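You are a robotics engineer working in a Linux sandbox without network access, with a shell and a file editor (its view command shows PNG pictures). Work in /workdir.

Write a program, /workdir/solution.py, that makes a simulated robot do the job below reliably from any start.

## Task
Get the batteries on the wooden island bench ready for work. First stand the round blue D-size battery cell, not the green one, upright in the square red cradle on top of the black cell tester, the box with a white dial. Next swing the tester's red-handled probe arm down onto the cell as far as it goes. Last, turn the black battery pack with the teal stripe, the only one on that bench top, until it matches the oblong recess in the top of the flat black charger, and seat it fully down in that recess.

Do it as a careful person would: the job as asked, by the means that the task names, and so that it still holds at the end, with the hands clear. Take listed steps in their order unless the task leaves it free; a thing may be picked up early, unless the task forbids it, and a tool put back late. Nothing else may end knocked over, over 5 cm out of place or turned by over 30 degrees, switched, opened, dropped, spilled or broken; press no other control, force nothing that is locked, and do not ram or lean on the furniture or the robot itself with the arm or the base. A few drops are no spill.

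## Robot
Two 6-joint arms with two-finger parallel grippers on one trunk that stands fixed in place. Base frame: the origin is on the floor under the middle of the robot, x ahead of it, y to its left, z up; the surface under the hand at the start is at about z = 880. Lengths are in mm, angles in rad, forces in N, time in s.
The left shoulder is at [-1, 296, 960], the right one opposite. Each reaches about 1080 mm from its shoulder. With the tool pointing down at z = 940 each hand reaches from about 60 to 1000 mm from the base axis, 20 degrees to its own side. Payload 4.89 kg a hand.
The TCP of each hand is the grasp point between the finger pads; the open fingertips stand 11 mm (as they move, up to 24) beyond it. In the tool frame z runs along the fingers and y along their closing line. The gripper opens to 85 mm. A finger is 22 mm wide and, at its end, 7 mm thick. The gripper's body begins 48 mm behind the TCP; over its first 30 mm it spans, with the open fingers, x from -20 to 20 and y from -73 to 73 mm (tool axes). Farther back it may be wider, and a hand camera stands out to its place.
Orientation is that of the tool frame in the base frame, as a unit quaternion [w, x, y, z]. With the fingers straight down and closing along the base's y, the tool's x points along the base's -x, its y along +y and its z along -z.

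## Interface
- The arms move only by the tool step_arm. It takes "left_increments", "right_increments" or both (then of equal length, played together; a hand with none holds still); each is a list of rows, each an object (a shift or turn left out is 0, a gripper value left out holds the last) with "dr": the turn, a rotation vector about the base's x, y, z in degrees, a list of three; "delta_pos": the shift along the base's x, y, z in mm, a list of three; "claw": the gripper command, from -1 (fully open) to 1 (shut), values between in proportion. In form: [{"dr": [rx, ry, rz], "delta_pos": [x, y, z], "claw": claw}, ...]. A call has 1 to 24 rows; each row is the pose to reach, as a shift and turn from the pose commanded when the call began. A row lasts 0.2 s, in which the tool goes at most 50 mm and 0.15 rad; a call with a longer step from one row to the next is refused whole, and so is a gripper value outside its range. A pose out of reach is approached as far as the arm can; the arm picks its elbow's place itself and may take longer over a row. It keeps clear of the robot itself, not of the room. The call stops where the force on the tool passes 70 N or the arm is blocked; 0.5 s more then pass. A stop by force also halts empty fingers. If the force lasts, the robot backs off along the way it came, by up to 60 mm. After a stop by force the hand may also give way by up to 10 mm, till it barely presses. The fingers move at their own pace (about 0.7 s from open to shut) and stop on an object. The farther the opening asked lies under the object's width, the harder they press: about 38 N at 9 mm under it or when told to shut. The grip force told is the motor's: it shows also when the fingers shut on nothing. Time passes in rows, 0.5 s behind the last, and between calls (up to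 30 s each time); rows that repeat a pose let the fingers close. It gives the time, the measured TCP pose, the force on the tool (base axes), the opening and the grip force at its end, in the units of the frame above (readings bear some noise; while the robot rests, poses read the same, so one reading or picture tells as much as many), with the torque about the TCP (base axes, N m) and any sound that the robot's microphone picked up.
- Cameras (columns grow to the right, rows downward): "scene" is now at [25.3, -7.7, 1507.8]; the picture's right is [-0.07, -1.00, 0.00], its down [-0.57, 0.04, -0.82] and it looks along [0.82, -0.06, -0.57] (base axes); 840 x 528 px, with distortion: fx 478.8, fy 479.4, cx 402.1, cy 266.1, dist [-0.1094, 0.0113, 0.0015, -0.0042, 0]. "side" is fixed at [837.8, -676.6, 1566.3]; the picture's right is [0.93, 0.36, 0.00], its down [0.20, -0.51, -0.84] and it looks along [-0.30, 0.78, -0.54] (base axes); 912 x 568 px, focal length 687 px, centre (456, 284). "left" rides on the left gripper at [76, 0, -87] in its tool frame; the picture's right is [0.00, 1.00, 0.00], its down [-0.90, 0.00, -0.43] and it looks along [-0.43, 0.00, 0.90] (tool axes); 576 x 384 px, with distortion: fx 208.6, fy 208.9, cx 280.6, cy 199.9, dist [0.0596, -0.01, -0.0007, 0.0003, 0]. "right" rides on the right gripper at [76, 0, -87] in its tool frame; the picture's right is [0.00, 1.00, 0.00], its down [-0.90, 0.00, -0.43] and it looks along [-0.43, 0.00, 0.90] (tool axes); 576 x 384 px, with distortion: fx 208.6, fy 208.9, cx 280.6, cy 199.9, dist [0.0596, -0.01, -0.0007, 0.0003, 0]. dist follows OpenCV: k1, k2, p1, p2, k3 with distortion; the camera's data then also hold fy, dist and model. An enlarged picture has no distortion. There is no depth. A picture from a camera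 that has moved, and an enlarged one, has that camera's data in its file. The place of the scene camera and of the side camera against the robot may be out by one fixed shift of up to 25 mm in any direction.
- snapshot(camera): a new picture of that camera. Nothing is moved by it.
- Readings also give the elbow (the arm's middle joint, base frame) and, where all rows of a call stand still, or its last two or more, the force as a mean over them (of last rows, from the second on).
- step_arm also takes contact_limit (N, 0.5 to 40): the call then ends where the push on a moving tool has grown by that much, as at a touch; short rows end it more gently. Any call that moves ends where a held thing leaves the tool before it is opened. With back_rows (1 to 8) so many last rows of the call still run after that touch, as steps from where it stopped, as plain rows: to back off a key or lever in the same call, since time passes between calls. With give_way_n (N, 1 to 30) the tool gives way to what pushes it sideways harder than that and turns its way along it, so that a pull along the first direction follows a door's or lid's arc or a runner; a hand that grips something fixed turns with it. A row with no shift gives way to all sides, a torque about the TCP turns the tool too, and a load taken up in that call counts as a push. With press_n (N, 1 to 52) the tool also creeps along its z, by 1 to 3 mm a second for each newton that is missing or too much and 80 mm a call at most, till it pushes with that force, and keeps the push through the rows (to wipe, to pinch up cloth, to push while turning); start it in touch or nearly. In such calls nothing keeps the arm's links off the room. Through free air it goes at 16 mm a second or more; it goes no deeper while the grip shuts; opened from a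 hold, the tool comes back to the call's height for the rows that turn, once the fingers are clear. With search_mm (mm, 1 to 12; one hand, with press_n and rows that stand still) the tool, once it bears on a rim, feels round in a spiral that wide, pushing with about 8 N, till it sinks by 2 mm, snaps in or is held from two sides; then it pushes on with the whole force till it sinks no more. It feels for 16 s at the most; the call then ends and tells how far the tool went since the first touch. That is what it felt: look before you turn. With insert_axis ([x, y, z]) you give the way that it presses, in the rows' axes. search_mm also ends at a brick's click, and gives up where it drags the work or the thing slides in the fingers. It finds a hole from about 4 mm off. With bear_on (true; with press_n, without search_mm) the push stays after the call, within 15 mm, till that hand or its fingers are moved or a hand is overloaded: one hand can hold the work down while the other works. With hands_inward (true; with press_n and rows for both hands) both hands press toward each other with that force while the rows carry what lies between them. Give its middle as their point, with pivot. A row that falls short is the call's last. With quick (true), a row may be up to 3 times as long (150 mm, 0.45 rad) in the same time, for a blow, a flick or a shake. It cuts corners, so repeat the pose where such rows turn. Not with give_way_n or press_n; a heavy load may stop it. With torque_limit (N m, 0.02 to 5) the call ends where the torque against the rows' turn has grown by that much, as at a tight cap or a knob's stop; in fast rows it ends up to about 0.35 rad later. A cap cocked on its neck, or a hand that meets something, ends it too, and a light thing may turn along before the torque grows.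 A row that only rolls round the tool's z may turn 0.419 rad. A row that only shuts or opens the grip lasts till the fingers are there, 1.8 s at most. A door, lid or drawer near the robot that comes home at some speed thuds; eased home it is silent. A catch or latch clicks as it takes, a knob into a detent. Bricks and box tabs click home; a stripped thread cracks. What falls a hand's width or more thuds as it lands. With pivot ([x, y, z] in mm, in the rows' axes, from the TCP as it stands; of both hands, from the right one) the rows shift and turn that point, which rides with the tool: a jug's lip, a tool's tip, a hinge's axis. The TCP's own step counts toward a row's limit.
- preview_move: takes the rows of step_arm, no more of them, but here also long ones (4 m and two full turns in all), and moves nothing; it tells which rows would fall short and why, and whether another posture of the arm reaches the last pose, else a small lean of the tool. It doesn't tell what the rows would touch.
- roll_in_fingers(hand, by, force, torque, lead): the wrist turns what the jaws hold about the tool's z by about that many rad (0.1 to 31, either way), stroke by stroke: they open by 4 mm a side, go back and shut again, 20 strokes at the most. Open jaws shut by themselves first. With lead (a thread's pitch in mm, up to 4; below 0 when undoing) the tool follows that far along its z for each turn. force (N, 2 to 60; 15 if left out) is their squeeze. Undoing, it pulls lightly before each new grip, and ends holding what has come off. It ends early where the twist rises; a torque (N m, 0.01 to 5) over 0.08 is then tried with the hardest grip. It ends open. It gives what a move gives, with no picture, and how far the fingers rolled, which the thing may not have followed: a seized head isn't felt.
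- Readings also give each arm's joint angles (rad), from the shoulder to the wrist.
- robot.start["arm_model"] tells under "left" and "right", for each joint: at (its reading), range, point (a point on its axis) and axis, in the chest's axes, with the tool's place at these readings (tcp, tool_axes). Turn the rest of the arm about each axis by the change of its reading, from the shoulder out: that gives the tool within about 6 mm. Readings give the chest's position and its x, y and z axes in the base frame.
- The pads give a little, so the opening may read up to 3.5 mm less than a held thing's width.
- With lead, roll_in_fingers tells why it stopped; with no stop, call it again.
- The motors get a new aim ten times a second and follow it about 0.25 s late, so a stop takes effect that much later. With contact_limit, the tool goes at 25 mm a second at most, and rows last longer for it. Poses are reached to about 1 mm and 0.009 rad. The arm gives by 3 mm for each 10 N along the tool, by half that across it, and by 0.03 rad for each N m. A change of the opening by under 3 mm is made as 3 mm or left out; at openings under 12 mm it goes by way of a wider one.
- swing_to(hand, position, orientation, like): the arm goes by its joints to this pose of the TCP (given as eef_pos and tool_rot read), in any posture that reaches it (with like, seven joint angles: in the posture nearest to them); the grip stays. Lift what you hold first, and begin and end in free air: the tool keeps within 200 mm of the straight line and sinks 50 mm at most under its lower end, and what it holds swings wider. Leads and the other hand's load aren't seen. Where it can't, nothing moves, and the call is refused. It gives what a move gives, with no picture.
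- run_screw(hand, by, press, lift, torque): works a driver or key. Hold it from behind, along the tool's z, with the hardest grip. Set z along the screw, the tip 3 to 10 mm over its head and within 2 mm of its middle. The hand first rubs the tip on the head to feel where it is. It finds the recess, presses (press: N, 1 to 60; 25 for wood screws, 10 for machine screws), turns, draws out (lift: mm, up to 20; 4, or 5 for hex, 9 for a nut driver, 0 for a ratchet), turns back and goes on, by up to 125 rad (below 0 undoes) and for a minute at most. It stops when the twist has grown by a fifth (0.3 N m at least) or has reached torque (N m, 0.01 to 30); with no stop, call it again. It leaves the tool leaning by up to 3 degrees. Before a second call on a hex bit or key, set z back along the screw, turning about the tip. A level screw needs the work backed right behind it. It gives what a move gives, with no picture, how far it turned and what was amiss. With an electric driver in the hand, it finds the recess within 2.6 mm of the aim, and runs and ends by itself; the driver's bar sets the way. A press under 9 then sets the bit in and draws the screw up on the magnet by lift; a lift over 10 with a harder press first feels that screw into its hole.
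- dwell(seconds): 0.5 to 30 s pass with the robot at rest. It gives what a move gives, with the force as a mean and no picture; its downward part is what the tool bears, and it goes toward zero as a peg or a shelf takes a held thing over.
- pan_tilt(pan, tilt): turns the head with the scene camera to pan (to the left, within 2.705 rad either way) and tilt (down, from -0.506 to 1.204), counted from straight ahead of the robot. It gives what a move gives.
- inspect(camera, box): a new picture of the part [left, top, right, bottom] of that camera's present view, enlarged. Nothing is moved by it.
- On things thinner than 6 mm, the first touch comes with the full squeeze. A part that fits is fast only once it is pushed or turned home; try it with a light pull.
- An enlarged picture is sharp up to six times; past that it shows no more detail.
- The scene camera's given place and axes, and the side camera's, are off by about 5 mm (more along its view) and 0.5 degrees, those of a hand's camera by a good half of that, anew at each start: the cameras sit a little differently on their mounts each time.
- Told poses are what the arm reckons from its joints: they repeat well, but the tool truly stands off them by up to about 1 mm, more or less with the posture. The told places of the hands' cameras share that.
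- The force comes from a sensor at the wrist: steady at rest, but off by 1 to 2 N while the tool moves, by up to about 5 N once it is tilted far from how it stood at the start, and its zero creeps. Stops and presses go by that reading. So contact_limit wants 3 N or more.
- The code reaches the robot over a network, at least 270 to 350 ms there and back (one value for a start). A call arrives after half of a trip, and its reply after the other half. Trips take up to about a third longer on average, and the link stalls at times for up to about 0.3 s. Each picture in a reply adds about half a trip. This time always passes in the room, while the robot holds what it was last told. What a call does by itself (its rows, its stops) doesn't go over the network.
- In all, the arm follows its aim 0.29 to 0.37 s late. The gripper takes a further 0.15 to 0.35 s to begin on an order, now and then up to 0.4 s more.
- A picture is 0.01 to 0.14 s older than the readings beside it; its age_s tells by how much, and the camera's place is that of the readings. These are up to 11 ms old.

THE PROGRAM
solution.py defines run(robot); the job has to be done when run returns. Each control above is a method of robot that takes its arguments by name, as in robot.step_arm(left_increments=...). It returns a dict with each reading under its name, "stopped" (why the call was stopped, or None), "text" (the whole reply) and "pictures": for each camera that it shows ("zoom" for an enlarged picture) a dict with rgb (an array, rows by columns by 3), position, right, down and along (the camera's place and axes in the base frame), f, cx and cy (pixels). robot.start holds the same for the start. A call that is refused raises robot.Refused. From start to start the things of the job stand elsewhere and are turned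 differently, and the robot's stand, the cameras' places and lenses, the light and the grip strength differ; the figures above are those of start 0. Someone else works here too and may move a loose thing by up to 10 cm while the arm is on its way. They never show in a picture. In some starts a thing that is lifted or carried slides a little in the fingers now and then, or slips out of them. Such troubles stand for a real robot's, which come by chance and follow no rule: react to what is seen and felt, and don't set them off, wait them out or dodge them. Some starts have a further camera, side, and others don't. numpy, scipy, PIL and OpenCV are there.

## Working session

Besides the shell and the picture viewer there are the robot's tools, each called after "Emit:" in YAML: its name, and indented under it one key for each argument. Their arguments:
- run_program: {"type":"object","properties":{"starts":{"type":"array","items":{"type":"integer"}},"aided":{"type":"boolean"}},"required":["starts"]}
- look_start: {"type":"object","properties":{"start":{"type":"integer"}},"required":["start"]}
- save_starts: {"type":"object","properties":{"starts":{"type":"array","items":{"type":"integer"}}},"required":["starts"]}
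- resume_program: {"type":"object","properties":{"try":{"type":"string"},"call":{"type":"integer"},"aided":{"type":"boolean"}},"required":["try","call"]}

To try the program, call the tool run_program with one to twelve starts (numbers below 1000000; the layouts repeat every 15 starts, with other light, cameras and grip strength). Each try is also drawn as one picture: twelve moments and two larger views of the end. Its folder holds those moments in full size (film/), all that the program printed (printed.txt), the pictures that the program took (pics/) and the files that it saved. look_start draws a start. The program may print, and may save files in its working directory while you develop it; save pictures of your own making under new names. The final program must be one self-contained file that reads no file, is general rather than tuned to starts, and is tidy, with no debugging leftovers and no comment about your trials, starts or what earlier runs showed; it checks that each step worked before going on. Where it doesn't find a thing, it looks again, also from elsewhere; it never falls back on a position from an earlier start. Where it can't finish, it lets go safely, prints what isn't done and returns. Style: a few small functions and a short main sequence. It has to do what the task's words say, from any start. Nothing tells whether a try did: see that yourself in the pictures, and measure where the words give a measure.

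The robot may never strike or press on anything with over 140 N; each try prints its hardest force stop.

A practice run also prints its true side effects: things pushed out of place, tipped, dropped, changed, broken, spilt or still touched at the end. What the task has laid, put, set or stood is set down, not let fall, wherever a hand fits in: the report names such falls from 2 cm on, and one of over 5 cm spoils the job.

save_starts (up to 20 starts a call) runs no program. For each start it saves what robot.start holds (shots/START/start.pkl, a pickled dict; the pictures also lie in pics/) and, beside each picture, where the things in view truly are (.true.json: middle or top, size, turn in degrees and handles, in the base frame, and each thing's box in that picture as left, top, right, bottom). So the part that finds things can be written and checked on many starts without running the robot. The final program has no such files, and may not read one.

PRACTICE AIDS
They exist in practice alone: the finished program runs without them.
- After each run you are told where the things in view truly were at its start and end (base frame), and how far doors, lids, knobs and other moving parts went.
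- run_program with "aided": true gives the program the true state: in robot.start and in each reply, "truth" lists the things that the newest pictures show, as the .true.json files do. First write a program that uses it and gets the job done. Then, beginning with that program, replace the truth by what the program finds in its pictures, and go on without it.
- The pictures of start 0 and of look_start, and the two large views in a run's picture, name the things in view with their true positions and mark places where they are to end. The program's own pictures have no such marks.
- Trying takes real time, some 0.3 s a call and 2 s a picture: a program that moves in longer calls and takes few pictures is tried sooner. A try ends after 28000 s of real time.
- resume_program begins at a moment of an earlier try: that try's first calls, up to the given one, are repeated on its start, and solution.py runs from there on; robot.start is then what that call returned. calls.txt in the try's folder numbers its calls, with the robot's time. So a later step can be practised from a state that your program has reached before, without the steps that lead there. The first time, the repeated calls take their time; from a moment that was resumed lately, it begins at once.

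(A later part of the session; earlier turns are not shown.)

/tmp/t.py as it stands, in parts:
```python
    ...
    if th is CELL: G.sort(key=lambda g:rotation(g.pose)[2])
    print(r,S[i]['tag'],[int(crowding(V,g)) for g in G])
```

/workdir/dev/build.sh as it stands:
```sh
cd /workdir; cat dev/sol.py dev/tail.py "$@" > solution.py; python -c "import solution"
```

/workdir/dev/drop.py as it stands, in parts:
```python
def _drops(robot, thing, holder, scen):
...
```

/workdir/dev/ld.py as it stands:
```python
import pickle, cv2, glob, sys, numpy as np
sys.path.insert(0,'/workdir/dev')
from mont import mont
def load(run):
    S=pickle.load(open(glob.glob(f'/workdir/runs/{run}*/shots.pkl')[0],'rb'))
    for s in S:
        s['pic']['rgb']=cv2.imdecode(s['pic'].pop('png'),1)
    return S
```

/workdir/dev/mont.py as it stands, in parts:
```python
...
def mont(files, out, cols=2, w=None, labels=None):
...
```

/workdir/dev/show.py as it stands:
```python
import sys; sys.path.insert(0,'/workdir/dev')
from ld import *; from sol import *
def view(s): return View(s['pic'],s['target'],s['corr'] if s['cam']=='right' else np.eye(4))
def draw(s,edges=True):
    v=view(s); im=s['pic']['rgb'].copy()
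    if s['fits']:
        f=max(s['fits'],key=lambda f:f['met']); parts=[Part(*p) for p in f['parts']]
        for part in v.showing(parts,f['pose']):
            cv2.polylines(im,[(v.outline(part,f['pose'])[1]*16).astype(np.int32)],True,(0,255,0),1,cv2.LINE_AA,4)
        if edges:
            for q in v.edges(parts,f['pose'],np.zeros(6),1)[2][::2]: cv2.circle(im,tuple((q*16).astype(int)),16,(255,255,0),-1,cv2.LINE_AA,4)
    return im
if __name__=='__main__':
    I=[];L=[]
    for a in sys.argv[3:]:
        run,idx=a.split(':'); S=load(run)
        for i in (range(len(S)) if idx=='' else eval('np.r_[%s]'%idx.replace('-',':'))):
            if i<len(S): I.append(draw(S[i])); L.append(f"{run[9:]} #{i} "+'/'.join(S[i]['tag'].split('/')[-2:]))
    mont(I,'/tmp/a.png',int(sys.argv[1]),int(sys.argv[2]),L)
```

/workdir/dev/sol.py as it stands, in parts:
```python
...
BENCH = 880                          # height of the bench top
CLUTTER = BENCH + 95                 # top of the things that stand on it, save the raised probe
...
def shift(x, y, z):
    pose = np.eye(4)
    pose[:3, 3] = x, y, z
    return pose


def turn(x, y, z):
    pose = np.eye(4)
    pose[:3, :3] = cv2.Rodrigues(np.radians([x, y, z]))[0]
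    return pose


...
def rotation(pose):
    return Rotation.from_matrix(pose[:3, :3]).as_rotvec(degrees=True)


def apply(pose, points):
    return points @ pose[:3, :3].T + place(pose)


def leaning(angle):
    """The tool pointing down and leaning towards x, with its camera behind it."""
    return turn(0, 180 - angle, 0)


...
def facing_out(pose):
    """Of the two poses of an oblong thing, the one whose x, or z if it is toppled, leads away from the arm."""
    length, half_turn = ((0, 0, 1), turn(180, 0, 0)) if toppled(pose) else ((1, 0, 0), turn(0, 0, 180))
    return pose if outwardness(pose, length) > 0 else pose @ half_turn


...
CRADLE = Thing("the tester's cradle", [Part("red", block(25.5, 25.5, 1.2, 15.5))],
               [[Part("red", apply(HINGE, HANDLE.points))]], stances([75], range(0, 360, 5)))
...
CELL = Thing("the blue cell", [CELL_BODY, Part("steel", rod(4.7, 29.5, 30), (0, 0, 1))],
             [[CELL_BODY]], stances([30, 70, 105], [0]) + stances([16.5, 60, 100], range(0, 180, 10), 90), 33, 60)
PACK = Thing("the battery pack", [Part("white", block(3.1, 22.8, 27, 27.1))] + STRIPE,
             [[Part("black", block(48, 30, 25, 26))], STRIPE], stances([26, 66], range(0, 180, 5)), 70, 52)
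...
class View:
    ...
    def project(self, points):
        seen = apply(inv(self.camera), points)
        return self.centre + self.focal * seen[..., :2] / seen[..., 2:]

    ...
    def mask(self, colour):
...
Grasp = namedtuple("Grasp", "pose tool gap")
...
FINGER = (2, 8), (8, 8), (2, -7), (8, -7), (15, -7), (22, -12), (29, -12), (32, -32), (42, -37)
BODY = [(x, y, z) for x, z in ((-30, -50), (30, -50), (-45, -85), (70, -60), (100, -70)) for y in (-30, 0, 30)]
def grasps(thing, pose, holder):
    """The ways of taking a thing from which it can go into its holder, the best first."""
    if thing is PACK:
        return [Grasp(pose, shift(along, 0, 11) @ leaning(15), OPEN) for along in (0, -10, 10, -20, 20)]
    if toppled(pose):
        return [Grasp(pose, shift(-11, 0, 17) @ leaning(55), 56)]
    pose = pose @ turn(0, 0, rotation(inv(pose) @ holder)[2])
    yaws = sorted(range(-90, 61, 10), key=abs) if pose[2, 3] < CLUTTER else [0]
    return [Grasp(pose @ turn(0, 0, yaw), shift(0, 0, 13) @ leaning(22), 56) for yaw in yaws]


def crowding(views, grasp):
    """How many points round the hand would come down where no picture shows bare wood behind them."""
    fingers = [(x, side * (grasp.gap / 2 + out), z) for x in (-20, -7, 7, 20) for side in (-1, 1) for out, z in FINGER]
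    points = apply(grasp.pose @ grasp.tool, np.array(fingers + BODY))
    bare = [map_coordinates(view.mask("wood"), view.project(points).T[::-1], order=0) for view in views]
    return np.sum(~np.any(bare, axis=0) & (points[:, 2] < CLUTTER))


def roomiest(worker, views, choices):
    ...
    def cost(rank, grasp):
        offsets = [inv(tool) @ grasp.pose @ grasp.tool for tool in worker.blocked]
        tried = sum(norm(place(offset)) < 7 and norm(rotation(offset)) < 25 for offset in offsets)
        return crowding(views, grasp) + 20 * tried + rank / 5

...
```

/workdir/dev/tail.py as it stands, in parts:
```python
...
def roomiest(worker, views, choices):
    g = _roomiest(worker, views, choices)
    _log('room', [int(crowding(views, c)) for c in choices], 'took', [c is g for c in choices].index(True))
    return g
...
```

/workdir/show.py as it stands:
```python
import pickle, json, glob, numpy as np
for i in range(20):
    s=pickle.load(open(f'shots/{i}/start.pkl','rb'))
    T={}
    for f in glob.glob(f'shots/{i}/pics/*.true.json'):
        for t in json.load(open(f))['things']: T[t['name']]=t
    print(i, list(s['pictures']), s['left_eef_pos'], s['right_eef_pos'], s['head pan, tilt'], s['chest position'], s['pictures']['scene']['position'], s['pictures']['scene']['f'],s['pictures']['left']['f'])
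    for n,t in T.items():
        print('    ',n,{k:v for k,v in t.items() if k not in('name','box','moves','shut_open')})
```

```bash
cd /workdir; cat > /tmp/c.py <<'E'
import sys; sys.path.insert(0,'/workdir/dev')
from show import *
import sol
I=[];L=[]
for r,i,k in (('70',9,0),('85',14,0),('86',23,0),('73',23,0)):
    S=load('013_start'+r); V=[view(S[i-1]),view(S[i])]; th=CELL if 'cell' in S[i]['tag'] else PACK
    pose=facing_out(max(S[i]['fits'],key=lambda f:f['met'])['pose'])
    grasp=grasps(th,pose,shift(824,-25,955)@turn(0,0,45))[k]
    fingers = [(x, side * (grasp.gap / 2 + out), z) for x in (-20, -7, 7, 20) for side in (-1, 1) for out, z in FINGER]
    points = apply(grasp.pose @ grasp.tool, np.array(fingers + BODY))
    bare = [map_coordinates(v.mask("wood"), v.project(points).T[::-1], order=0) for v in V]
    bad=~np.any(bare, axis=0) & (points[:, 2] < CLUTTER)
    for v,s in zip(V,(S[i-1],S[i])):
        im=s['pic']['rgb'].copy(); im[v.mask('wood')==0]//=2
        for q,b,z in zip(v.project(points),bad,points[:,2]):
            if z<CLUTTER: cv2.circle(im,tuple(int(a) for a in q),3,(255,0,0) if b else (0,255,0),-1)
        I.append(im); L.append(r)
mont(I,'/tmp/a.png',4,480,L)
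E
python /tmp/c.py
```

```text
(no output)
```

View /tmp/a.png

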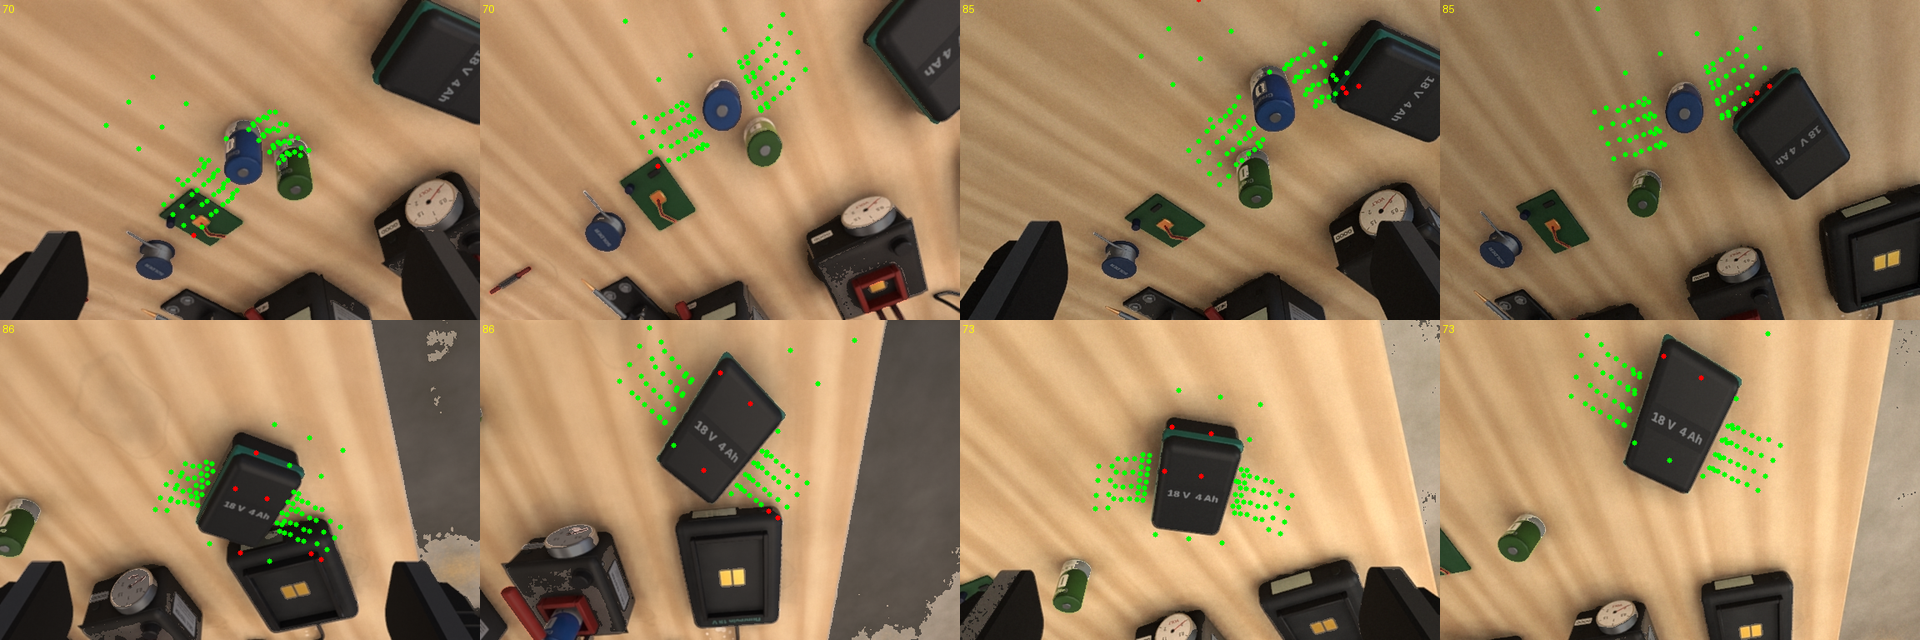

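```bash
cd /workdir; python - <<'E'
s=open('dev/sol.py').read()
s=s.replace('''    """How many points round the hand would come down where no picture shows bare wood behind them."""''','''    """Count the points round the hand that no picture shows over bare wood, low ones more than high ones."""''')
s=s.replace('''    return np.sum(~np.any(bare, axis=0) & (points[:, 2] < CLUTTER))''','''    return np.interp(points[:, 2], (BENCH + 40, CLUTTER), (1, 0)) @ ~np.any(bare, axis=0)''')
s=s.replace("+ 20 * tried + rank / 5","+ 20 * tried + 2 * rank / len(choices)")
open('dev/sol.py','w').write(s)
t=open('dev/tail.py').read()
t=t.replace("[int(crowding(views, c)) for c in choices]","[round(float(crowding(views, c)), 1) for c in choices]")
open('dev/tail.py','w').write(t)
t=open('/tmp/t.py').read()
t=t.replace("int(crowding(V,g))","round(float(crowding(V,g)),1)")
open('/tmp/t.py','w').write(t)
E
python /tmp/t.py; cat /tmp/x1.py; sh dev/build.sh dev/drop.py /tmp/x1.py
```

```text
0.7745098039215687 [0.3003403  0.36113128 0.10898508]
0.7352941176470589 [0.46153228 0.46987318 0.1253995 ]
0 0 14.145454545454545 0.6029477456100741
0 180 14.145454545454545 -0.6029477456100742
90 0 3.1545454545454543 -0.7977806816812059
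90 180 3.0 0.7977806816812057
0 -0.0
90 -90.0
0 150.0
90 60.00000000000001
70 transfer:cell/locate:cell [5.2, 5.6, 4.6, 4.1, 3.3, 2.9, 0.0, 0.0, 0.0, 0.2, 0.5, 0.6, 0.8, 0.0, 0.0, 0.0]
73 transfer:cell/locate:cell [0.0, 0.0, 0.4, 0.2, 0.9, 2.1, 2.0, 1.3, 2.7, 0.0, 2.3, 2.2, 2.3, 1.7, 0.5, 0.0]
83 transfer:cell/locate:cell [2.3, 2.5, 2.6, 0.0, 0.4, 1.3, 1.3, 1.3, 1.7, 0.9, 0.9, 0.0, 0.0, 0.7, 1.7, 2.3]
86 transfer:cell/locate:cell [0.5, 1.0, 0.8, 0.6, 0.0, 0.0, 0.0, 0.0, 0.0, 0.0, 0.3, 0.6, 0.8, 1.2, 1.6, 0.5]
85 transfer:cell/locate:cell [0.9, 1.2, 1.2, 4.1, 5.7, 5.6, 4.7, 4.3, 2.4, 1.5, 0.0, 0.0, 0.5, 0.8, 0.6, 1.8]
84 transfer:cell/locate:cell [1.1, 2.1, 1.6, 3.2, 3.7, 2.2, 0.0, 0.9, 0.9, 1.7, 1.7, 1.7, 1.3, 0.4, 0.4, 0.0]
74 transfer:cell/locate:cell [0.0, 0.5, 0.5, 0.8, 1.2, 0.6, 0.9, 0.9, 0.4, 0.4, 0.9, 0.4, 0.9, 0.0, 0.4, 0.0]
70 transfer:pack/locate:pack [0.6, 0.7, 0.6, 0.0, 0.6]
73 transfer:pack/locate:pack [1.3, 0.7, 1.0, 0.1, 1.0]
83 transfer:pack/locate:pack [1.4, 1.0, 1.4, 0.0, 1.7]
86 transfer:pack/locate:pack [1.7, 1.0, 3.3, 0.1, 5.6]
84 transfer:pack/locate:pack [1.0, 1.3, 0.6, 0.0, 1.2]
def _run(robot):
    _drops(robot, CELL, CRADLE, [(0,0,25,0,0,0), (-8,6,35,0,0,0), (-130,0,30,0,-25,0), (-130,-20,30,20,15,0), (-60,-10,40,0,0,0)])
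```

```bash
cd /workdir; sed -i 's/(BENCH + 40, CLUTTER), (1, 0))/(BENCH + 40, BENCH + 85), (1, 0))/' dev/sol.py; python /tmp/t.py | tail -12; sh dev/build.sh dev/drop.py /tmp/x1.py
```

```text
70 transfer:cell/locate:cell [5.0, 5.3, 4.3, 3.6, 2.9, 2.7, 0.0, 0.0, 0.0, 0.0, 0.1, 0.3, 0.6, 0.0, 0.0, 0.0]
73 transfer:cell/locate:cell [0.0, 0.0, 0.3, 0.0, 0.6, 1.5, 1.6, 1.2, 2.4, 0.0, 1.9, 1.9, 1.7, 1.2, 0.1, 0.0]
83 transfer:cell/locate:cell [1.9, 2.1, 2.3, 0.0, 0.3, 0.9, 0.9, 0.9, 1.2, 0.6, 0.6, 0.0, 0.0, 0.4, 1.4, 1.9]
86 transfer:cell/locate:cell [0.4, 0.8, 0.6, 0.3, 0.0, 0.0, 0.0, 0.0, 0.0, 0.0, 0.1, 0.3, 0.5, 0.6, 1.0, 0.3]
85 transfer:cell/locate:cell [0.6, 0.8, 0.8, 3.5, 4.8, 4.7, 3.6, 3.1, 1.6, 1.0, 0.0, 0.0, 0.1, 0.3, 0.3, 1.3]
84 transfer:cell/locate:cell [0.7, 1.2, 1.1, 2.6, 3.4, 2.0, 0.0, 0.6, 0.6, 1.2, 1.2, 1.2, 0.9, 0.3, 0.3, 0.0]
74 transfer:cell/locate:cell [0.0, 0.3, 0.3, 0.6, 0.8, 0.3, 0.6, 0.6, 0.3, 0.3, 0.6, 0.3, 0.6, 0.0, 0.3, 0.0]
70 transfer:pack/locate:pack [0.3, 0.3, 0.3, 0.0, 0.3]
73 transfer:pack/locate:pack [0.7, 0.3, 0.5, 0.0, 0.5]
83 transfer:pack/locate:pack [0.8, 0.5, 0.8, 0.0, 1.0]
86 transfer:pack/locate:pack [0.9, 0.5, 2.5, 0.0, 4.4]
84 transfer:pack/locate:pack [0.5, 0.7, 0.3, 0.0, 0.6]
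```

Emit:
run_program:
  starts: [61,65]
  aided: true

```text
start 61: the program ran to its end; ended at 409 s after 267 calls; force stops 0; side effects: cell tester probe was not taken as far as it goes; picture: runs/015_start61/film.png
truly, at the start (base frame, mm): blue d cell middle [637.0, -228.0, 910.0], turned 40.0 degrees; cell tester cradle top [824.0, -25.0, 955.0], turned -45.0 degrees; cell tester probe middle [853.0, 4.0, 1100.0], turned to 0.0 degrees (shut 0.0, open 90.0); battery pack middle [554.0, 2.0, 906.0], turned 131.0 degrees; charger dock top [677.0, 111.0, 920.0], turned -45.0 degrees
truly, at the end (base frame, mm): blue d cell middle [829.0, -19.0, 992.0], turned 36.0 degrees; cell tester cradle top [824.0, -25.0, 955.0], turned -45.0 degrees; cell tester probe middle [853.0, 4.0, 1100.0], turned to 0.1 degrees (shut 0.0, open 90.0); battery pack middle [554.0, 2.0, 906.0], turned 131.0 degrees; charger dock top [677.0, 111.0, 920.0], turned -45.0 degrees; cell test button middle [764.0, -35.0, 962.0], slid to -0.0 (shut 0.0, open 5.0); cell tester middle [812.0, -37.0, 952.0], turned -45.0 degrees; pack charger plug middle [902.0, 209.0, 1010.0], turned -45.0 degrees; pack charger middle [682.0, 117.0, 906.0], turned -45.0 degrees; pack charger cord middle [835.0, 180.0, 919.0]; green d cell middle [711.0, -208.0, 910.0], turned -45.0 degrees; soldering station middle [994.0, -166.0, 927.0], turned -45.0 degrees; soldering station switch middle [964.0, -246.0, 919.0], turned to -0.0 degrees (shut 0.0, open 50.0); trailer lamp board middle [810.0, -307.0, 889.0], turned -45.0 degrees; soldering station cord middle [1119.0, -105.0, 921.0]; soldering station plug middle [1178.0, -67.0, 1010.0], turned -45.0 degrees
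truly, parts that move: cell tester probe turns from 0 (shut) to 90 (open) degrees: 0 at the start, 0 to 0.1 on the way, 0.1 at the end; cell test button slides from 0 (shut) to 5 (open) mm: -0 at the start, -0 to -0 on the way, -0 at the end; batteries drawer slides from 0 (shut) to 336 (open) mm: 0 at the start, 0 to 0 on the way, 0 at the end; soldering station switch turns from 0 (shut) to 50 (open) degrees: -0 at the start, -0 to -0 on the way, -0 at the end
(0, 0, 25, 0, 0, 0) fell to [ 1. -2. 30.] 0 shot 32
   ok [ 1. -1. 30.] 0 32
(-8, 6, 35, 0, 0, 0) fell to [ 8. -1. 37.] 28 shot 52
208 Starting over: a place is out of reach
220 Starting over: a place is out of reach
236 Starting over: a place is out of reach
247 Starting over: a place is out of reach
264 Starting over: a place is out of reach
274 Starting over: a place is out of reach
291 Starting over: a place is out of reach
302 Starting over: a place is out of reach
321 Starting over: a place is out of reach
332 Starting over: a place is out of reach
348 Starting over: a place is out of reach
360 Starting over: a place is out of reach
378 Starting over: a place is out of reach
390 Starting over: a place is out of reach
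406 Starting over: a place is out of reach
   FAIL the blue cell would not go into the tester's cradle

start 65: the program ran to its end; ended at 333 s after 212 calls; force stops 0; side effects: cell tester probe was not taken as far as it goes; picture: runs/015_start65/film.png
truly, at the start (base frame, mm): blue d cell middle [735.0, -146.0, 910.0], turned -156.0 degrees; cell tester cradle top [824.0, -25.0, 955.0], turned -45.0 degrees; cell tester probe middle [853.0, 4.0, 1100.0], turned to 0.0 degrees (shut 0.0, open 90.0); battery pack middle [487.0, -81.0, 906.0], turned 78.0 degrees; charger dock top [677.0, 111.0, 920.0], turned -45.0 degrees
truly, at the end (base frame, mm): blue d cell middle [828.0, -21.0, 990.0], turned -173.0 degrees; cell tester cradle top [824.0, -25.0, 955.0], turned -45.0 degrees; cell tester probe middle [853.0, 4.0, 1100.0], turned to 0.0 degrees (shut 0.0, open 90.0); battery pack middle [487.0, -81.0, 906.0], turned 78.0 degrees; charger dock top [677.0, 111.0, 920.0], turned -45.0 degrees; cell test button middle [764.0, -35.0, 962.0], slid to -0.0 (shut 0.0, open 5.0); cell tester middle [812.0, -37.0, 952.0], turned -45.0 degrees; pack charger plug middle [902.0, 209.0, 1010.0], turned -45.0 degrees; pack charger middle [682.0, 117.0, 906.0], turned -45.0 degrees; pack charger cord middle [835.0, 180.0, 919.0]; green d cell middle [711.0, -209.0, 910.0], turned -45.0 degrees; soldering station middle [993.0, -166.0, 927.0], turned -45.0 degrees; soldering station switch middle [964.0, -247.0, 919.0], turned to -0.0 degrees (shut 0.0, open 50.0); trailer lamp board middle [810.0, -308.0, 889.0], turned -45.0 degrees; soldering station cord middle [1119.0, -105.0, 921.0]; soldering station plug middle [1178.0, -67.0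, 1010.0], turned -45.0 degrees
truly, parts that move: cell tester probe turns from 0 (shut) to 90 (open) degrees: 0 at the start, 0 to 0 on the way, 0 at the end; cell test button slides from 0 (shut) to 5 (open) mm: -0 at the start, -0 to -0 on the way, -0 at the end; batteries drawer slides from 0 (shut) to 336 (open) mm: 0 at the start, 0 to 0 on the way, 0 at the end; soldering station switch turns from 0 (shut) to 50 (open) degrees: -0 at the start, -0 to -0 on the way, -0 at the end
(0, 0, 25, 0, 0, 0) fell to [-1.  1. 30.] 0 shot 19
   ok [ 1.  0. 30.] 0 54
(-8, 6, 35, 0, 0, 0) fell to [ 6.  1. 35.] 34 shot 45
170 Starting over: a place is out of reach
182 Starting over: a place is out of reach
194 Starting over: a place is out of reach
206 Starting over: a place is out of reach
218 Starting over: a place is out of reach
229 Starting over: a place is out of reach
240 Starting over: a place is out of reach
251 Starting over: a place is out of reach
262 Starting over: a place is out of reach
273 Starting over: a place is out of reach
284 Starting over: a place is out of reach
297 Starting over: a place is out of reach
308 Starting over: a place is out of reach
319 Starting over: a place is out of reach
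330 Starting over: a place is out of reach
   FAIL the blue cell would not go into the tester's cradle
```

```bash
cd /workdir; sed -n '/SCENARIO (-8/,$p' runs/015_start61/log.txt | cut -c1-190 | sed -n 25,75p; python dev/show.py 4 480 015_start61:51-55 015_start65:44-48
```

```text
 204.4   #53 transfer:cell/locate:cell blue met 0.88 cov 0.79 (827.4 -18.4 991.5 yaw -2.3 tilt 26.0) moved 13.7 err [-1.6  0.6 -0.5] tilt 28
 204.4   #53 transfer:cell/locate:cell blue met 0.19 cov 0.40 (891.8 1.4 946.0 yaw 34.8 tilt 82.5) moved 7.0 err [ 62.8  20.4 -46. ] tilt 28
 204.4   #53 transfer:cell/locate:cell blue met 0.31 cov 0.90 (847.2 -7.2 971.4 yaw -0.2 tilt 15.0) moved 40.1 err [ 18.2  11.8 -20.6] tilt 28
 204.4   #53 transfer:cell/locate:cell blue met 0.22 cov 0.12 (930.5 15.2 913.6 yaw 0.0 tilt 17.6) moved 7.2 err [101.5  34.2 -78.4] tilt 28
 204.4   #53 transfer:cell/locate:cell blue met 0.12 cov 0.02 (812.6 -36.4 910.4 yaw -1.0 tilt 16.2) moved 11.8 err [-16.4 -17.4 -81.6] tilt 28
 204.4  room [0.0] took 0
 208.3   RAISE pick:cell a place is out of reach
 208.3  PRINT Starting over: a place is out of reach
 215.6   #55 transfer:cell/locate:cell blue met 0.28 cov 0.54 (854.8 7.9 980.0 yaw 44.1 tilt 90.0) moved 15.4 err [ 25.8  26.9 -12. ] tilt 28
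 215.6   #55 transfer:cell/locate:cell blue met 0.38 cov 0.83 (832.6 -10.0 985.0 yaw 0.3 tilt 0.0) moved 3.7 err [ 3.6  9.  -7. ] tilt 28
 215.6   #55 transfer:cell/locate:cell blue met 0.24 cov 0.25 (873.3 24.0 950.0 yaw 0.9 tilt 0.0) moved 4.8 err [ 44.3  43.  -42. ] tilt 28
 215.6   #55 transfer:cell/locate:cell blue met 0.26 cov 0.23 (889.2 36.0 940.0 yaw 51.7 tilt 90.0) moved 8.9 err [ 60.2  55.  -52. ] tilt 28
 215.6   #55 transfer:cell/locate:cell blue met 0.19 cov 0.00 (920.0 56.8 910.0 yaw -0.9 tilt 0.0) moved 11.7 err [ 91.   75.8 -82. ] tilt 28
 215.6   #55 transfer:cell/locate:cell blue met 0.06 cov 0.00 (801.3 -33.5 910.0 yaw -0.2 tilt 0.0) moved 7.0 err [-27.7 -14.5 -82. ] tilt 28
 215.6   #55 transfer:cell/locate:cell blue met 0.44 cov 0.73 (834.4 -9.1 999.8 yaw -116.2 tilt 95.0) moved 22.8 err [5.4 9.9 7.8] tilt 28
 215.6   #55 transfer:cell/locate:cell blue met 0.86 cov 0.83 (827.8 -18.2 991.3 yaw -0.2 tilt 26.7) moved 13.8 err [-1.2  0.8 -0.7] tilt 28
 215.6   #55 transfer:cell/locate:cell blue met 0.36 cov 0.41 (857.8 10.9 975.6 yaw -0.3 tilt 9.0) moved 29.9 err [ 28.8  29.9 -16.4] tilt 28
 215.6   #55 transfer:cell/locate:cell blue met 0.28 cov 0.35 (877.5 26.3 951.7 yaw -144.7 tilt 94.2) moved 13.3 err [ 48.5  45.3 -40.3] tilt 28
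 215.6   #55 transfer:cell/locate:cell blue met 0.20 cov 0.00 (908.0 61.9 912.6 yaw -0.1 tilt 6.8) moved 7.8 err [ 79.   80.9 -79.4] tilt 28
 215.6   #55 transfer:cell/locate:cell blue met 0.08 cov 0.00 (804.9 -25.3 900.4 yaw -0.3 tilt 7.4) moved 10.0 err [-24.1  -6.3 -91.6] tilt 28
 215.6  room [0.0] took 0
 219.6   RAISE pick:cell a place is out of reach
 219.6  PRINT Starting over: a place is out of reach
 226.7   #57 transfer:cell/locate:cell blue met 0.27 cov 0.54 (859.4 0.3 980.0 yaw 34.0 tilt 90.0) moved 16.2 err [ 30.4  19.3 -12. ] tilt 28
 226.7   #57 transfer:cell/locate:cell blue met 0.44 cov 0.90 (832.4 -10.7 985.0 yaw -1.7 tilt 0.0) moved 4.3 err [ 3.4  8.3 -7. ] tilt 28
 226.7   #57 transfer:cell/locate:cell blue met 0.18 cov 0.34 (885.2 14.8 950.0 yaw 0.3 tilt 0.0) moved 10.5 err [ 56.2  33.8 -42. ] tilt 28
 226.7   #57 transfer:cell/locate:cell blue met 0.26 cov 0.14 (901.0 19.1 940.0 yaw 51.0 tilt 90.0) moved 10.4 err [ 72.   38.1 -52. ] tilt 28
 226.7   #57 transfer:cell/locate:cell blue met 0.13 cov 0.01 (935.0 37.0 910.0 yaw -0.1 tilt 0.0) moved 12.7 err [106.  56. -82.] tilt 28
 226.7   #57 transfer:cell/locate:cell blue met 0.07 cov 0.00 (793.7 -26.9 910.0 yaw 0.5 tilt 0.0) moved 10.4 err [-35.3  -7.9 -82. ] tilt 28
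 226.7   #57 transfer:cell/locate:cell blue met 0.49 cov 0.76 (838.7 -9.0 994.2 yaw 7.7 tilt 87.1) moved 15.7 err [ 9.7 10.   2.2] tilt 28
 226.7   #57 transfer:cell/locate:cell blue met 0.52 cov 0.93 (833.0 -10.8 986.4 yaw -1.6 tilt 5.1) moved 4.0 err [ 4.   8.2 -5.6] tilt 28
 226.7   #57 transfer:cell/locate:cell blue met 0.50 cov 0.79 (833.2 -15.1 987.3 yaw -0.2 tilt 13.8) moved 62.2 err [ 4.2  3.9 -4.7] tilt 28
 226.7   #57 transfer:cell/locate:cell blue met 0.28 cov 0.26 (893.6 18.5 945.0 yaw -142.1 tilt 98.1) moved 6.4 err [ 64.6  37.5 -47. ] tilt 28
 226.7   #57 transfer:cell/locate:cell blue met 0.24 cov 0.08 (922.3 36.2 915.6 yaw 0.2 tilt 12.2) moved 8.1 err [ 93.3  55.2 -76.4] tilt 28
 226.7   #57 transfer:cell/locate:cell blue met 0.10 cov 0.01 (801.5 -18.6 898.4 yaw -1.5 tilt 18.7) moved 12.1 err [-27.5   0.4 -93.6] tilt 28
 233.2   #59 transfer:cell/locate:cell blue met 0.38 cov 0.74 (849.5 -9.5 980.0 yaw 29.2 tilt 90.0) moved 1.4 err [ 20.5   9.5 -12. ] tilt 28
 233.2   #59 transfer:cell/locate:cell blue met 0.30 cov 0.39 (897.0 4.7 940.0 yaw 29.9 tilt 90.0) moved 4.3 err [ 68.   23.7 -52. ] tilt 28
 233.2   #59 transfer:cell/locate:cell blue met 0.39 cov 0.87 (832.8 -10.5 985.0 yaw 0.7 tilt 0.0) moved 6.8 err [ 3.8  8.5 -7. ] tilt 28
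 233.2   #59 transfer:cell/locate:cell blue met 0.17 cov 0.43 (884.5 -2.2 950.0 yaw 0.2 tilt 0.0) moved 4.1 err [ 55.5  16.8 -42. ] tilt 28
 233.2   #59 transfer:cell/locate:cell blue met 0.18 cov 0.06 (938.6 11.8 910.0 yaw 0.1 tilt 0.0) moved 11.6 err [109.6  30.8 -82. ] tilt 28
 233.2   #59 transfer:cell/locate:cell blue met 0.89 cov 0.78 (827.8 -18.4 991.3 yaw 0.1 tilt 26.7) moved 0.2 err [-1.2  0.6 -0.7] tilt 28
 233.2  room [0.0] took 0
 236.3   RAISE pick:cell a place is out of reach
 236.3  PRINT Starting over: a place is out of reach
 243.5   #61 transfer:cell/locate:cell blue met 0.39 cov 0.83 (832.2 -10.5 985.0 yaw 0.1 tilt 0.0) moved 4.6 err [ 3.2  8.5 -7. ] tilt 28
 243.5   #61 transfer:cell/locate:cell blue met 0.32 cov 0.61 (851.3 4.5 980.0 yaw 44.4 tilt 90.0) moved 10.1 err [ 22.3  23.5 -12. ] tilt 28
 243.5   #61 transfer:cell/locate:cell blue met 0.22 cov 0.27 (873.2 23.8 950.0 yaw 0.9 tilt 0.0) moved 3.8 err [ 44.2  42.8 -42. ] tilt 28
 243.5   #61 transfer:cell/locate:cell blue met 0.26 cov 0.24 (889.7 36.3 940.0 yaw 51.8 tilt 90.0) moved 8.7 err [ 60.7  55.3 -52. ] tilt 28
 243.5   #61 transfer:cell/locate:cell blue met 0.18 cov 0.00 (921.1 57.2 910.0 yaw -0.3 tilt 0.0) moved 11.7 err [ 92.1  76.2 -82. ] tilt 28
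 243.5   #61 transfer:cell/locate:cell blue met 0.06 cov 0.00 (802.3 -33.6 910.0 yaw -0.2 tilt 0.0) moved 5.1 err [-26.7 -14.6 -82. ] tilt 28
 243.5   #61 transfer:cell/locate:cell blue met 0.90 cov 0.83 (827.3 -18.5 991.6 yaw -1.2 tilt 26.6) moved 14.7 err [-1.7  0.5 -0.4] tilt 28
```

View /tmp/a.png

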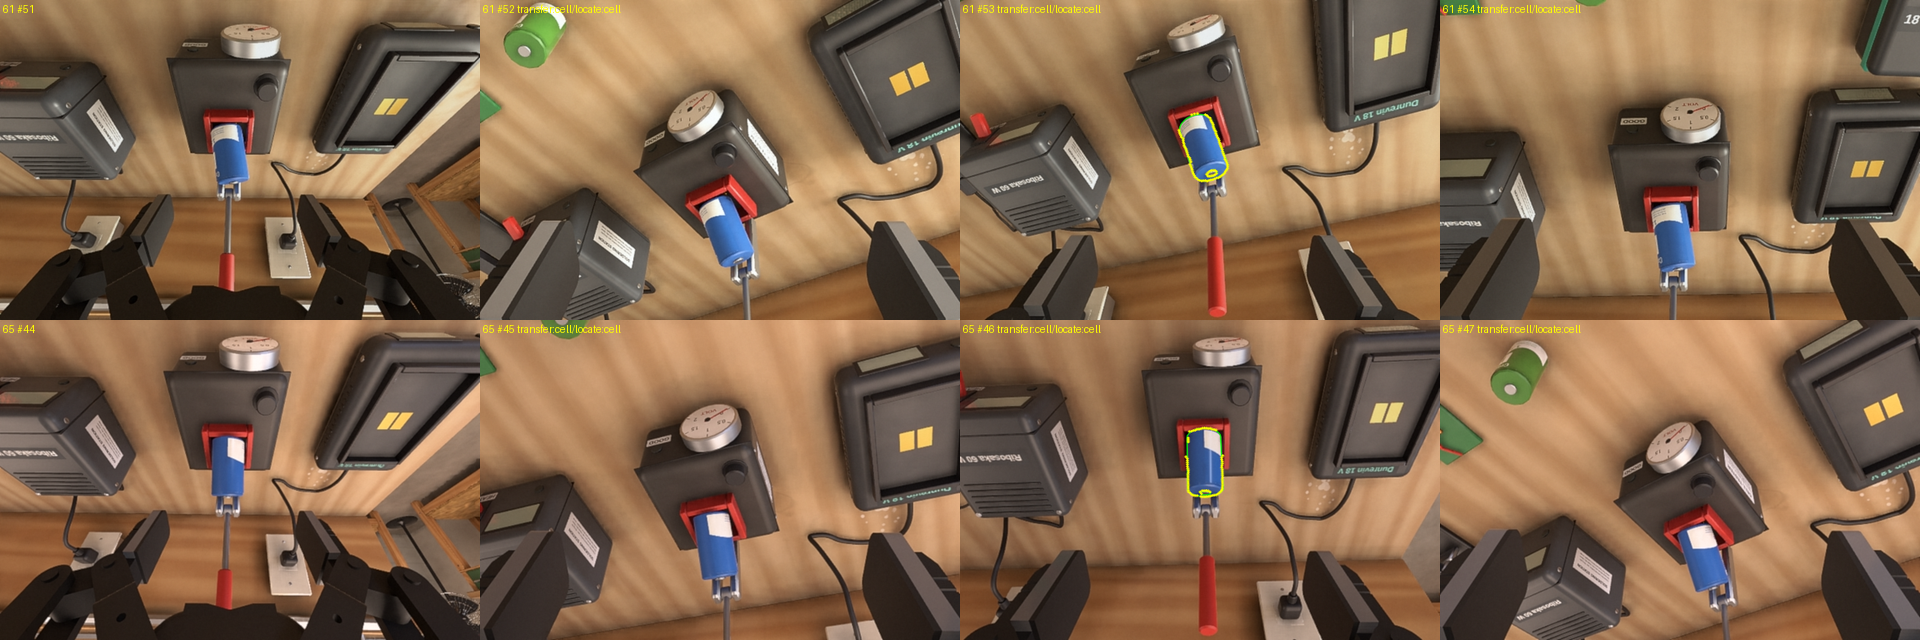

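```bash
cd /workdir; python - <<'E'
s=open('dev/sol.py').read()
s=s.replace('''    return [Grasp(pose @ turn(0, 0, yaw), shift(0, 0, 13) @ leaning(22), 56) for yaw in yaws]''','''    lean = 22 + max(0, rotation(inv(holder) @ pose)[1])
    return [Grasp(pose @ turn(0, 0, yaw), shift(0, 0, 13) @ leaning(lean), 56) for yaw in yaws]''')
open('dev/sol.py','w').write(s)
E
cat > /tmp/x1.py <<'E'
def _run(robot):
    import zlib
    rng = np.random.default_rng(zlib.crc32(robot.start['pictures']['right']['rgb'].tobytes()))
    S = [(-8,6,35,0,0,0), (-130,0,30,0,-25,0), (-130,-20,30,20,15,0), (-60,-10,40,0,0,0), (-14,-12,30,0,0,0), (-25,0,30,0,0,0), (-120,-60,0,0,15,0), (-150,30,0,15,0,0)]
    _drops(robot, CELL, CRADLE, [S[i] for i in rng.permutation(len(S))[:3]])
E
sh dev/build.sh dev/drop.py /tmp/x1.py
```

```text
(no output)
```

Emit:
run_program:
  starts: [61,65,63,64]
  aided: true

```text
start 61: the program ran to its end; ended at 434 s after 284 calls; force stops 0; side effects: cell tester probe was not taken as far as it goes; picture: runs/016_start61/film.png
truly, at the start (base frame, mm): blue d cell middle [637.0, -228.0, 910.0], turned 40.0 degrees; cell tester cradle top [824.0, -25.0, 955.0], turned -45.0 degrees; cell tester probe middle [853.0, 4.0, 1100.0], turned to 0.0 degrees (shut 0.0, open 90.0); battery pack middle [554.0, 2.0, 906.0], turned 131.0 degrees; charger dock top [677.0, 111.0, 920.0], turned -45.0 degrees
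truly, at the end (base frame, mm): blue d cell middle [824.0, -25.0, 985.0], turned -87.0 degrees; cell tester cradle top [826.0, -25.0, 955.0], turned -47.0 degrees; cell tester probe middle [855.0, 2.0, 1100.0], turned to 1.1 degrees (shut 0.0, open 90.0); battery pack middle [554.0, 2.0, 906.0], turned 131.0 degrees; charger dock top [677.0, 111.0, 920.0], turned -45.0 degrees; cell test button middle [766.0, -34.0, 962.0], slid to -0.0 (shut 0.0, open 5.0); cell tester middle [814.0, -37.0, 952.0], turned -47.0 degrees; green d cell middle [710.0, -209.0, 910.0], turned -45.0 degrees; pack charger middle [682.0, 117.0, 906.0], turned -45.0 degrees; soldering station middle [994.0, -166.0, 927.0], turned -45.0 degrees; pack charger cord middle [835.0, 180.0, 919.0]; pack charger plug middle [902.0, 209.0, 1010.0], turned -45.0 degrees; soldering station switch middle [964.0, -246.0, 919.0], turned to -0.0 degrees (shut 0.0, open 50.0); trailer lamp board middle [810.0, -307.0, 889.0], turned -45.0 degrees; soldering station cord middle [1119.0, -105.0, 921.0]; soldering iron middle [1008.0, -321.0, 920.0], turned -45.0 degrees
truly, parts that move: cell tester probe turns from 0 (shut) to 90 (open) degrees: 0 at the start, 0 to 1.1 on the way, 1.1 at the end; cell test button slides from 0 (shut) to 5 (open) mm: -0 at the start, -0 to -0 on the way, -0 at the end; batteries drawer slides from 0 (shut) to 336 (open) mm: 0 at the start, 0 to 0 on the way, 0 at the end; soldering station switch turns from 0 (shut) to 50 (open) degrees: -0 at the start, -0 to -0 on the way, -0 at the end; heat gun switch turns from 0 (shut) to 50 (open) degrees: -0 at the start, -0 to -0 on the way, -0 at the end
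(-25, 0, 30, 0, 0, 0) fell to [-170.  -24.  -58.] 90 shot 19
100 Starting over: stopped in row 4 (right hand): the held thing left the tool; the commanded pose is now the measured one
   ok [ 1. -1. 30.] 0 126
(-60, -10, 40, 0, 0, 0) fell to [-59. -11.  30.] 0 shot 61
   ok [ 1. -1. 30.] 0 61
(-14, -12, 30, 0, 0, 0) fell to [-14. -13.  46.] 0 shot 97
386 Starting over: stopped in row 1 (right hand): the held thing left the tool; the commanded pose is now the measured one
   ok [ 0. -1. 30.] 0 69

start 65: the program ran to its end; ended at 476 s after 298 calls; force stops 0; side effects: cell tester probe was not taken as far as it goes; picture: runs/016_start65/film.png
truly, at the start (base frame, mm): blue d cell middle [735.0, -146.0, 910.0], turned -156.0 degrees; cell tester cradle top [824.0, -25.0, 955.0], turned -45.0 degrees; cell tester probe middle [853.0, 4.0, 1100.0], turned to 0.0 degrees (shut 0.0, open 90.0); battery pack middle [487.0, -81.0, 906.0], turned 78.0 degrees; charger dock top [677.0, 111.0, 920.0], turned -45.0 degrees
truly, at the end (base frame, mm): blue d cell middle [824.0, -25.0, 985.0], turned 60.0 degrees; cell tester cradle top [822.0, -26.0, 955.0], turned -45.0 degrees; cell tester probe middle [851.0, 2.0, 1100.0], turned to 0.1 degrees (shut 0.0, open 90.0); battery pack middle [487.0, -81.0, 906.0], turned 78.0 degrees; charger dock top [677.0, 111.0, 920.0], turned -45.0 degrees; cell test button middle [762.0, -37.0, 962.0], slid to -0.0 (shut 0.0, open 5.0); cell tester middle [810.0, -38.0, 952.0], turned -45.0 degrees; green d cell middle [711.0, -209.0, 910.0], turned -45.0 degrees; soldering station middle [993.0, -166.0, 927.0], turned -45.0 degrees; pack charger middle [682.0, 117.0, 906.0], turned -45.0 degrees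; pack charger cord middle [835.0, 180.0, 919.0]; pack charger plug middle [902.0, 209.0, 1010.0], turned -45.0 degrees; soldering station switch middle [964.0, -247.0, 919.0], turned to -0.0 degrees (shut 0.0, open 50.0); trailer lamp board middle [810.0, -308.0, 889.0], turned -45.0 degrees; soldering station cord middle [1119.0, -105.0, 921.0]; soldering iron middle [1008.0, -321.0, 920.0], turned -45.0 degrees
truly, parts that move: cell tester probe turns from 0 (shut) to 90 (open) degrees: 0 at the start, 0 to 0.1 on the way, 0.1 at the end; cell test button slides from 0 (shut) to 5 (open) mm: -0 at the start, -0 to -0 on the way, -0 at the end; batteries drawer slides from 0 (shut) to 336 (open) mm: 0 at the start, 0 to 0 on the way, 0 at the end; soldering station switch turns from 0 (shut) to 50 (open) degrees: -0 at the start, -0 to -0 on the way, -0 at the end; wire drawer slides from 0 (shut) to 336 (open) mm: 0 at the start, 0 to 0 on the way, 0 at the end
(-130, 0, 30, 0, -25, 0) fell to [-162.    3.  -58.] 90 shot 19
99 Starting over: stopped in row 4 (right hand): the held thing left the tool; the commanded pose is now the measured one
   ok [-0.  1. 30.] 0 123
(-60, -10, 40, 0, 0, 0) fell to [-41.  -9.  27.] 65 shot 62
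262 Starting over: a place is out of reach
   ok [-0.  1. 30.] 0 154
(-14, -12, 30, 0, 0, 0) fell to [-13. -11.  46.] 0 shot 109
   ok [ 1.  1. 30.] 0 33

start 63: the program ran to its end; ended at 315 s after 198 calls; force stops 0; side effects: cell tester probe was not taken as far as it goes; picture: runs/016_start63/film.png
truly, at the start (base frame, mm): blue d cell middle [744.0, -202.0, 910.0], turned -81.0 degrees; cell tester cradle top [824.0, -95.0, 955.0], turned -45.0 degrees; cell tester probe middle [853.0, -66.0, 1100.0], turned to 0.0 degrees (shut 0.0, open 90.0); battery pack middle [552.0, -161.0, 906.0], turned 21.0 degrees; charger dock top [677.0, 40.0, 920.0], turned -45.0 degrees
truly, at the end (base frame, mm): blue d cell middle [825.0, -94.0, 985.0], turned 152.0 degrees; cell tester cradle top [824.0, -95.0, 955.0], turned -45.0 degrees; cell tester probe middle [853.0, -66.0, 1100.0], turned to 0.0 degrees (shut 0.0, open 90.0); battery pack middle [552.0, -161.0, 906.0], turned 21.0 degrees; charger dock top [677.0, 40.0, 920.0], turned -45.0 degrees; cell test button middle [764.0, -106.0, 962.0], slid to -0.0 (shut 0.0, open 5.0); cell tester middle [812.0, -107.0, 952.0], turned -45.0 degrees; green d cell middle [711.0, -279.0, 910.0], turned -45.0 degrees; pack charger middle [682.0, 46.0, 906.0], turned -45.0 degrees; soldering station middle [994.0, -237.0, 927.0], turned -45.0 degrees; soldering station switch middle [964.0, -317.0, 919.0], turned to -0.0 degrees (shut 0.0, open 50.0); pack charger cord middle [835.0, 109.0, 919.0]; trailer lamp board middle [810.0, -378.0, 889.0], turned -45.0 degrees; pack charger plug middle [902.0, 138.0, 1010.0], turned -45.0 degrees; reel of solder wire middle [857.0, -449.0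, 894.0], turned -140.0 degrees; soldering iron middle [1008.0, -392.0, 920.0], turned -45.0 degrees
truly, parts that move: cell tester probe turns from 0 (shut) to 90 (open) degrees: 0 at the start, 0 to 0 on the way, 0 at the end; cell test button slides from 0 (shut) to 5 (open) mm: -0 at the start, -0 to -0 on the way, -0 at the end; soldering station switch turns from 0 (shut) to 50 (open) degrees: -0 at the start, -0 to -0 on the way, -0 at the end
(-130, 0, 30, 0, -25, 0) fell to [-105.   -1.  -45.] 0 shot 19
   ok [ 4.  0. 30.] 0 41
(-8, 6, 35, 0, 0, 0) fell to [10.  4. 37.] 26 shot 39
   ok [ 4. -0. 30.] 0 36
(-150, 30, 0, 15, 0, 0) fell to [-184.   85.  -58.] 90 shot 59
   ok [ 4. -0. 30.] 0 96

start 64: the program ran to its end; ended at 563 s after 355 calls; force stops 0; side effects: cell tester probe was not taken as far as it goes; picture: runs/016_start64/film.png
truly, at the start (base frame, mm): blue d cell middle [753.0, -145.0, 910.0], turned 58.0 degrees; cell tester cradle top [824.0, -25.0, 955.0], turned -45.0 degrees; cell tester probe middle [853.0, 4.0, 1100.0], turned to 0.0 degrees (shut 0.0, open 90.0); battery pack middle [552.0, -91.0, 906.0], turned 123.0 degrees; charger dock top [677.0, 111.0, 920.0], turned -45.0 degrees
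truly, at the end (base frame, mm): blue d cell middle [826.0, -24.0, 985.0], turned -26.0 degrees; cell tester cradle top [824.0, -25.0, 955.0], turned -45.0 degrees; cell tester probe middle [852.0, 3.0, 1100.0], turned to 0.5 degrees (shut 0.0, open 90.0); battery pack middle [552.0, -91.0, 906.0], turned 123.0 degrees; charger dock top [677.0, 111.0, 920.0], turned -45.0 degrees; cell test button middle [764.0, -36.0, 962.0], slid to -0.0 (shut 0.0, open 5.0); cell tester middle [812.0, -37.0, 952.0], turned -45.0 degrees; green d cell middle [711.0, -208.0, 910.0], turned -45.0 degrees; soldering station middle [994.0, -166.0, 927.0], turned -45.0 degrees; pack charger middle [682.0, 117.0, 906.0], turned -45.0 degrees; pack charger cord middle [835.0, 180.0, 919.0]; pack charger plug middle [902.0, 209.0, 1010.0], turned -45.0 degrees; soldering station switch middle [964.0, -246.0, 919.0], turned to -0.0 degrees (shut 0.0, open 50.0); trailer lamp board middle [810.0, -307.0, 889.0], turned -45.0 degrees; soldering station cord middle [1119.0, -105.0, 921.0]; soldering iron middle [1008.0, -321.0, 920.0], turned -45.0 degrees
truly, parts that move: cell tester probe turns from 0 (shut) to 90 (open) degrees: 0 at the start, 0 to 0.5 on the way, 0.5 at the end; cell test button slides from 0 (shut) to 5 (open) mm: -0 at the start, -0 to -0 on the way, -0 at the end; batteries drawer slides from 0 (shut) to 336 (open) mm: 0 at the start, 0 to 0 on the way, 0 at the end; soldering station switch turns from 0 (shut) to 50 (open) degrees: -0 at the start, -0 to -0 on the way, -0 at the end
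(-150, 30, 0, 15, 0, 0) fell to [-188.    6.  -58.] 90 shot 19
   ok [ 3. -1. 30.] 0 87
(-130, 0, 30, 0, -25, 0) fell to [-155.   -3.  -58.] 90 shot 60
253 Starting over: stopped in row 4 (right hand): the held thing left the tool; the commanded pose is now the measured one
288 Starting over: stopped in row 7 (right hand): the held thing left the tool; the commanded pose is now the measured one
316 Starting over: stopped in row 4 (right hand): the held thing left the tool; the commanded pose is now the measured one
396 Starting over: stopped in row 1 (right hand): the held thing left the tool; the commanded pose is now the measured one
   ok [ 3. -1. 30.] 0 215
(-25, 0, 30, 0, 0, 0) fell to [-23.  -1.  46.] 0 shot 132
   ok [ 2. -2. 30.] 0 33
```

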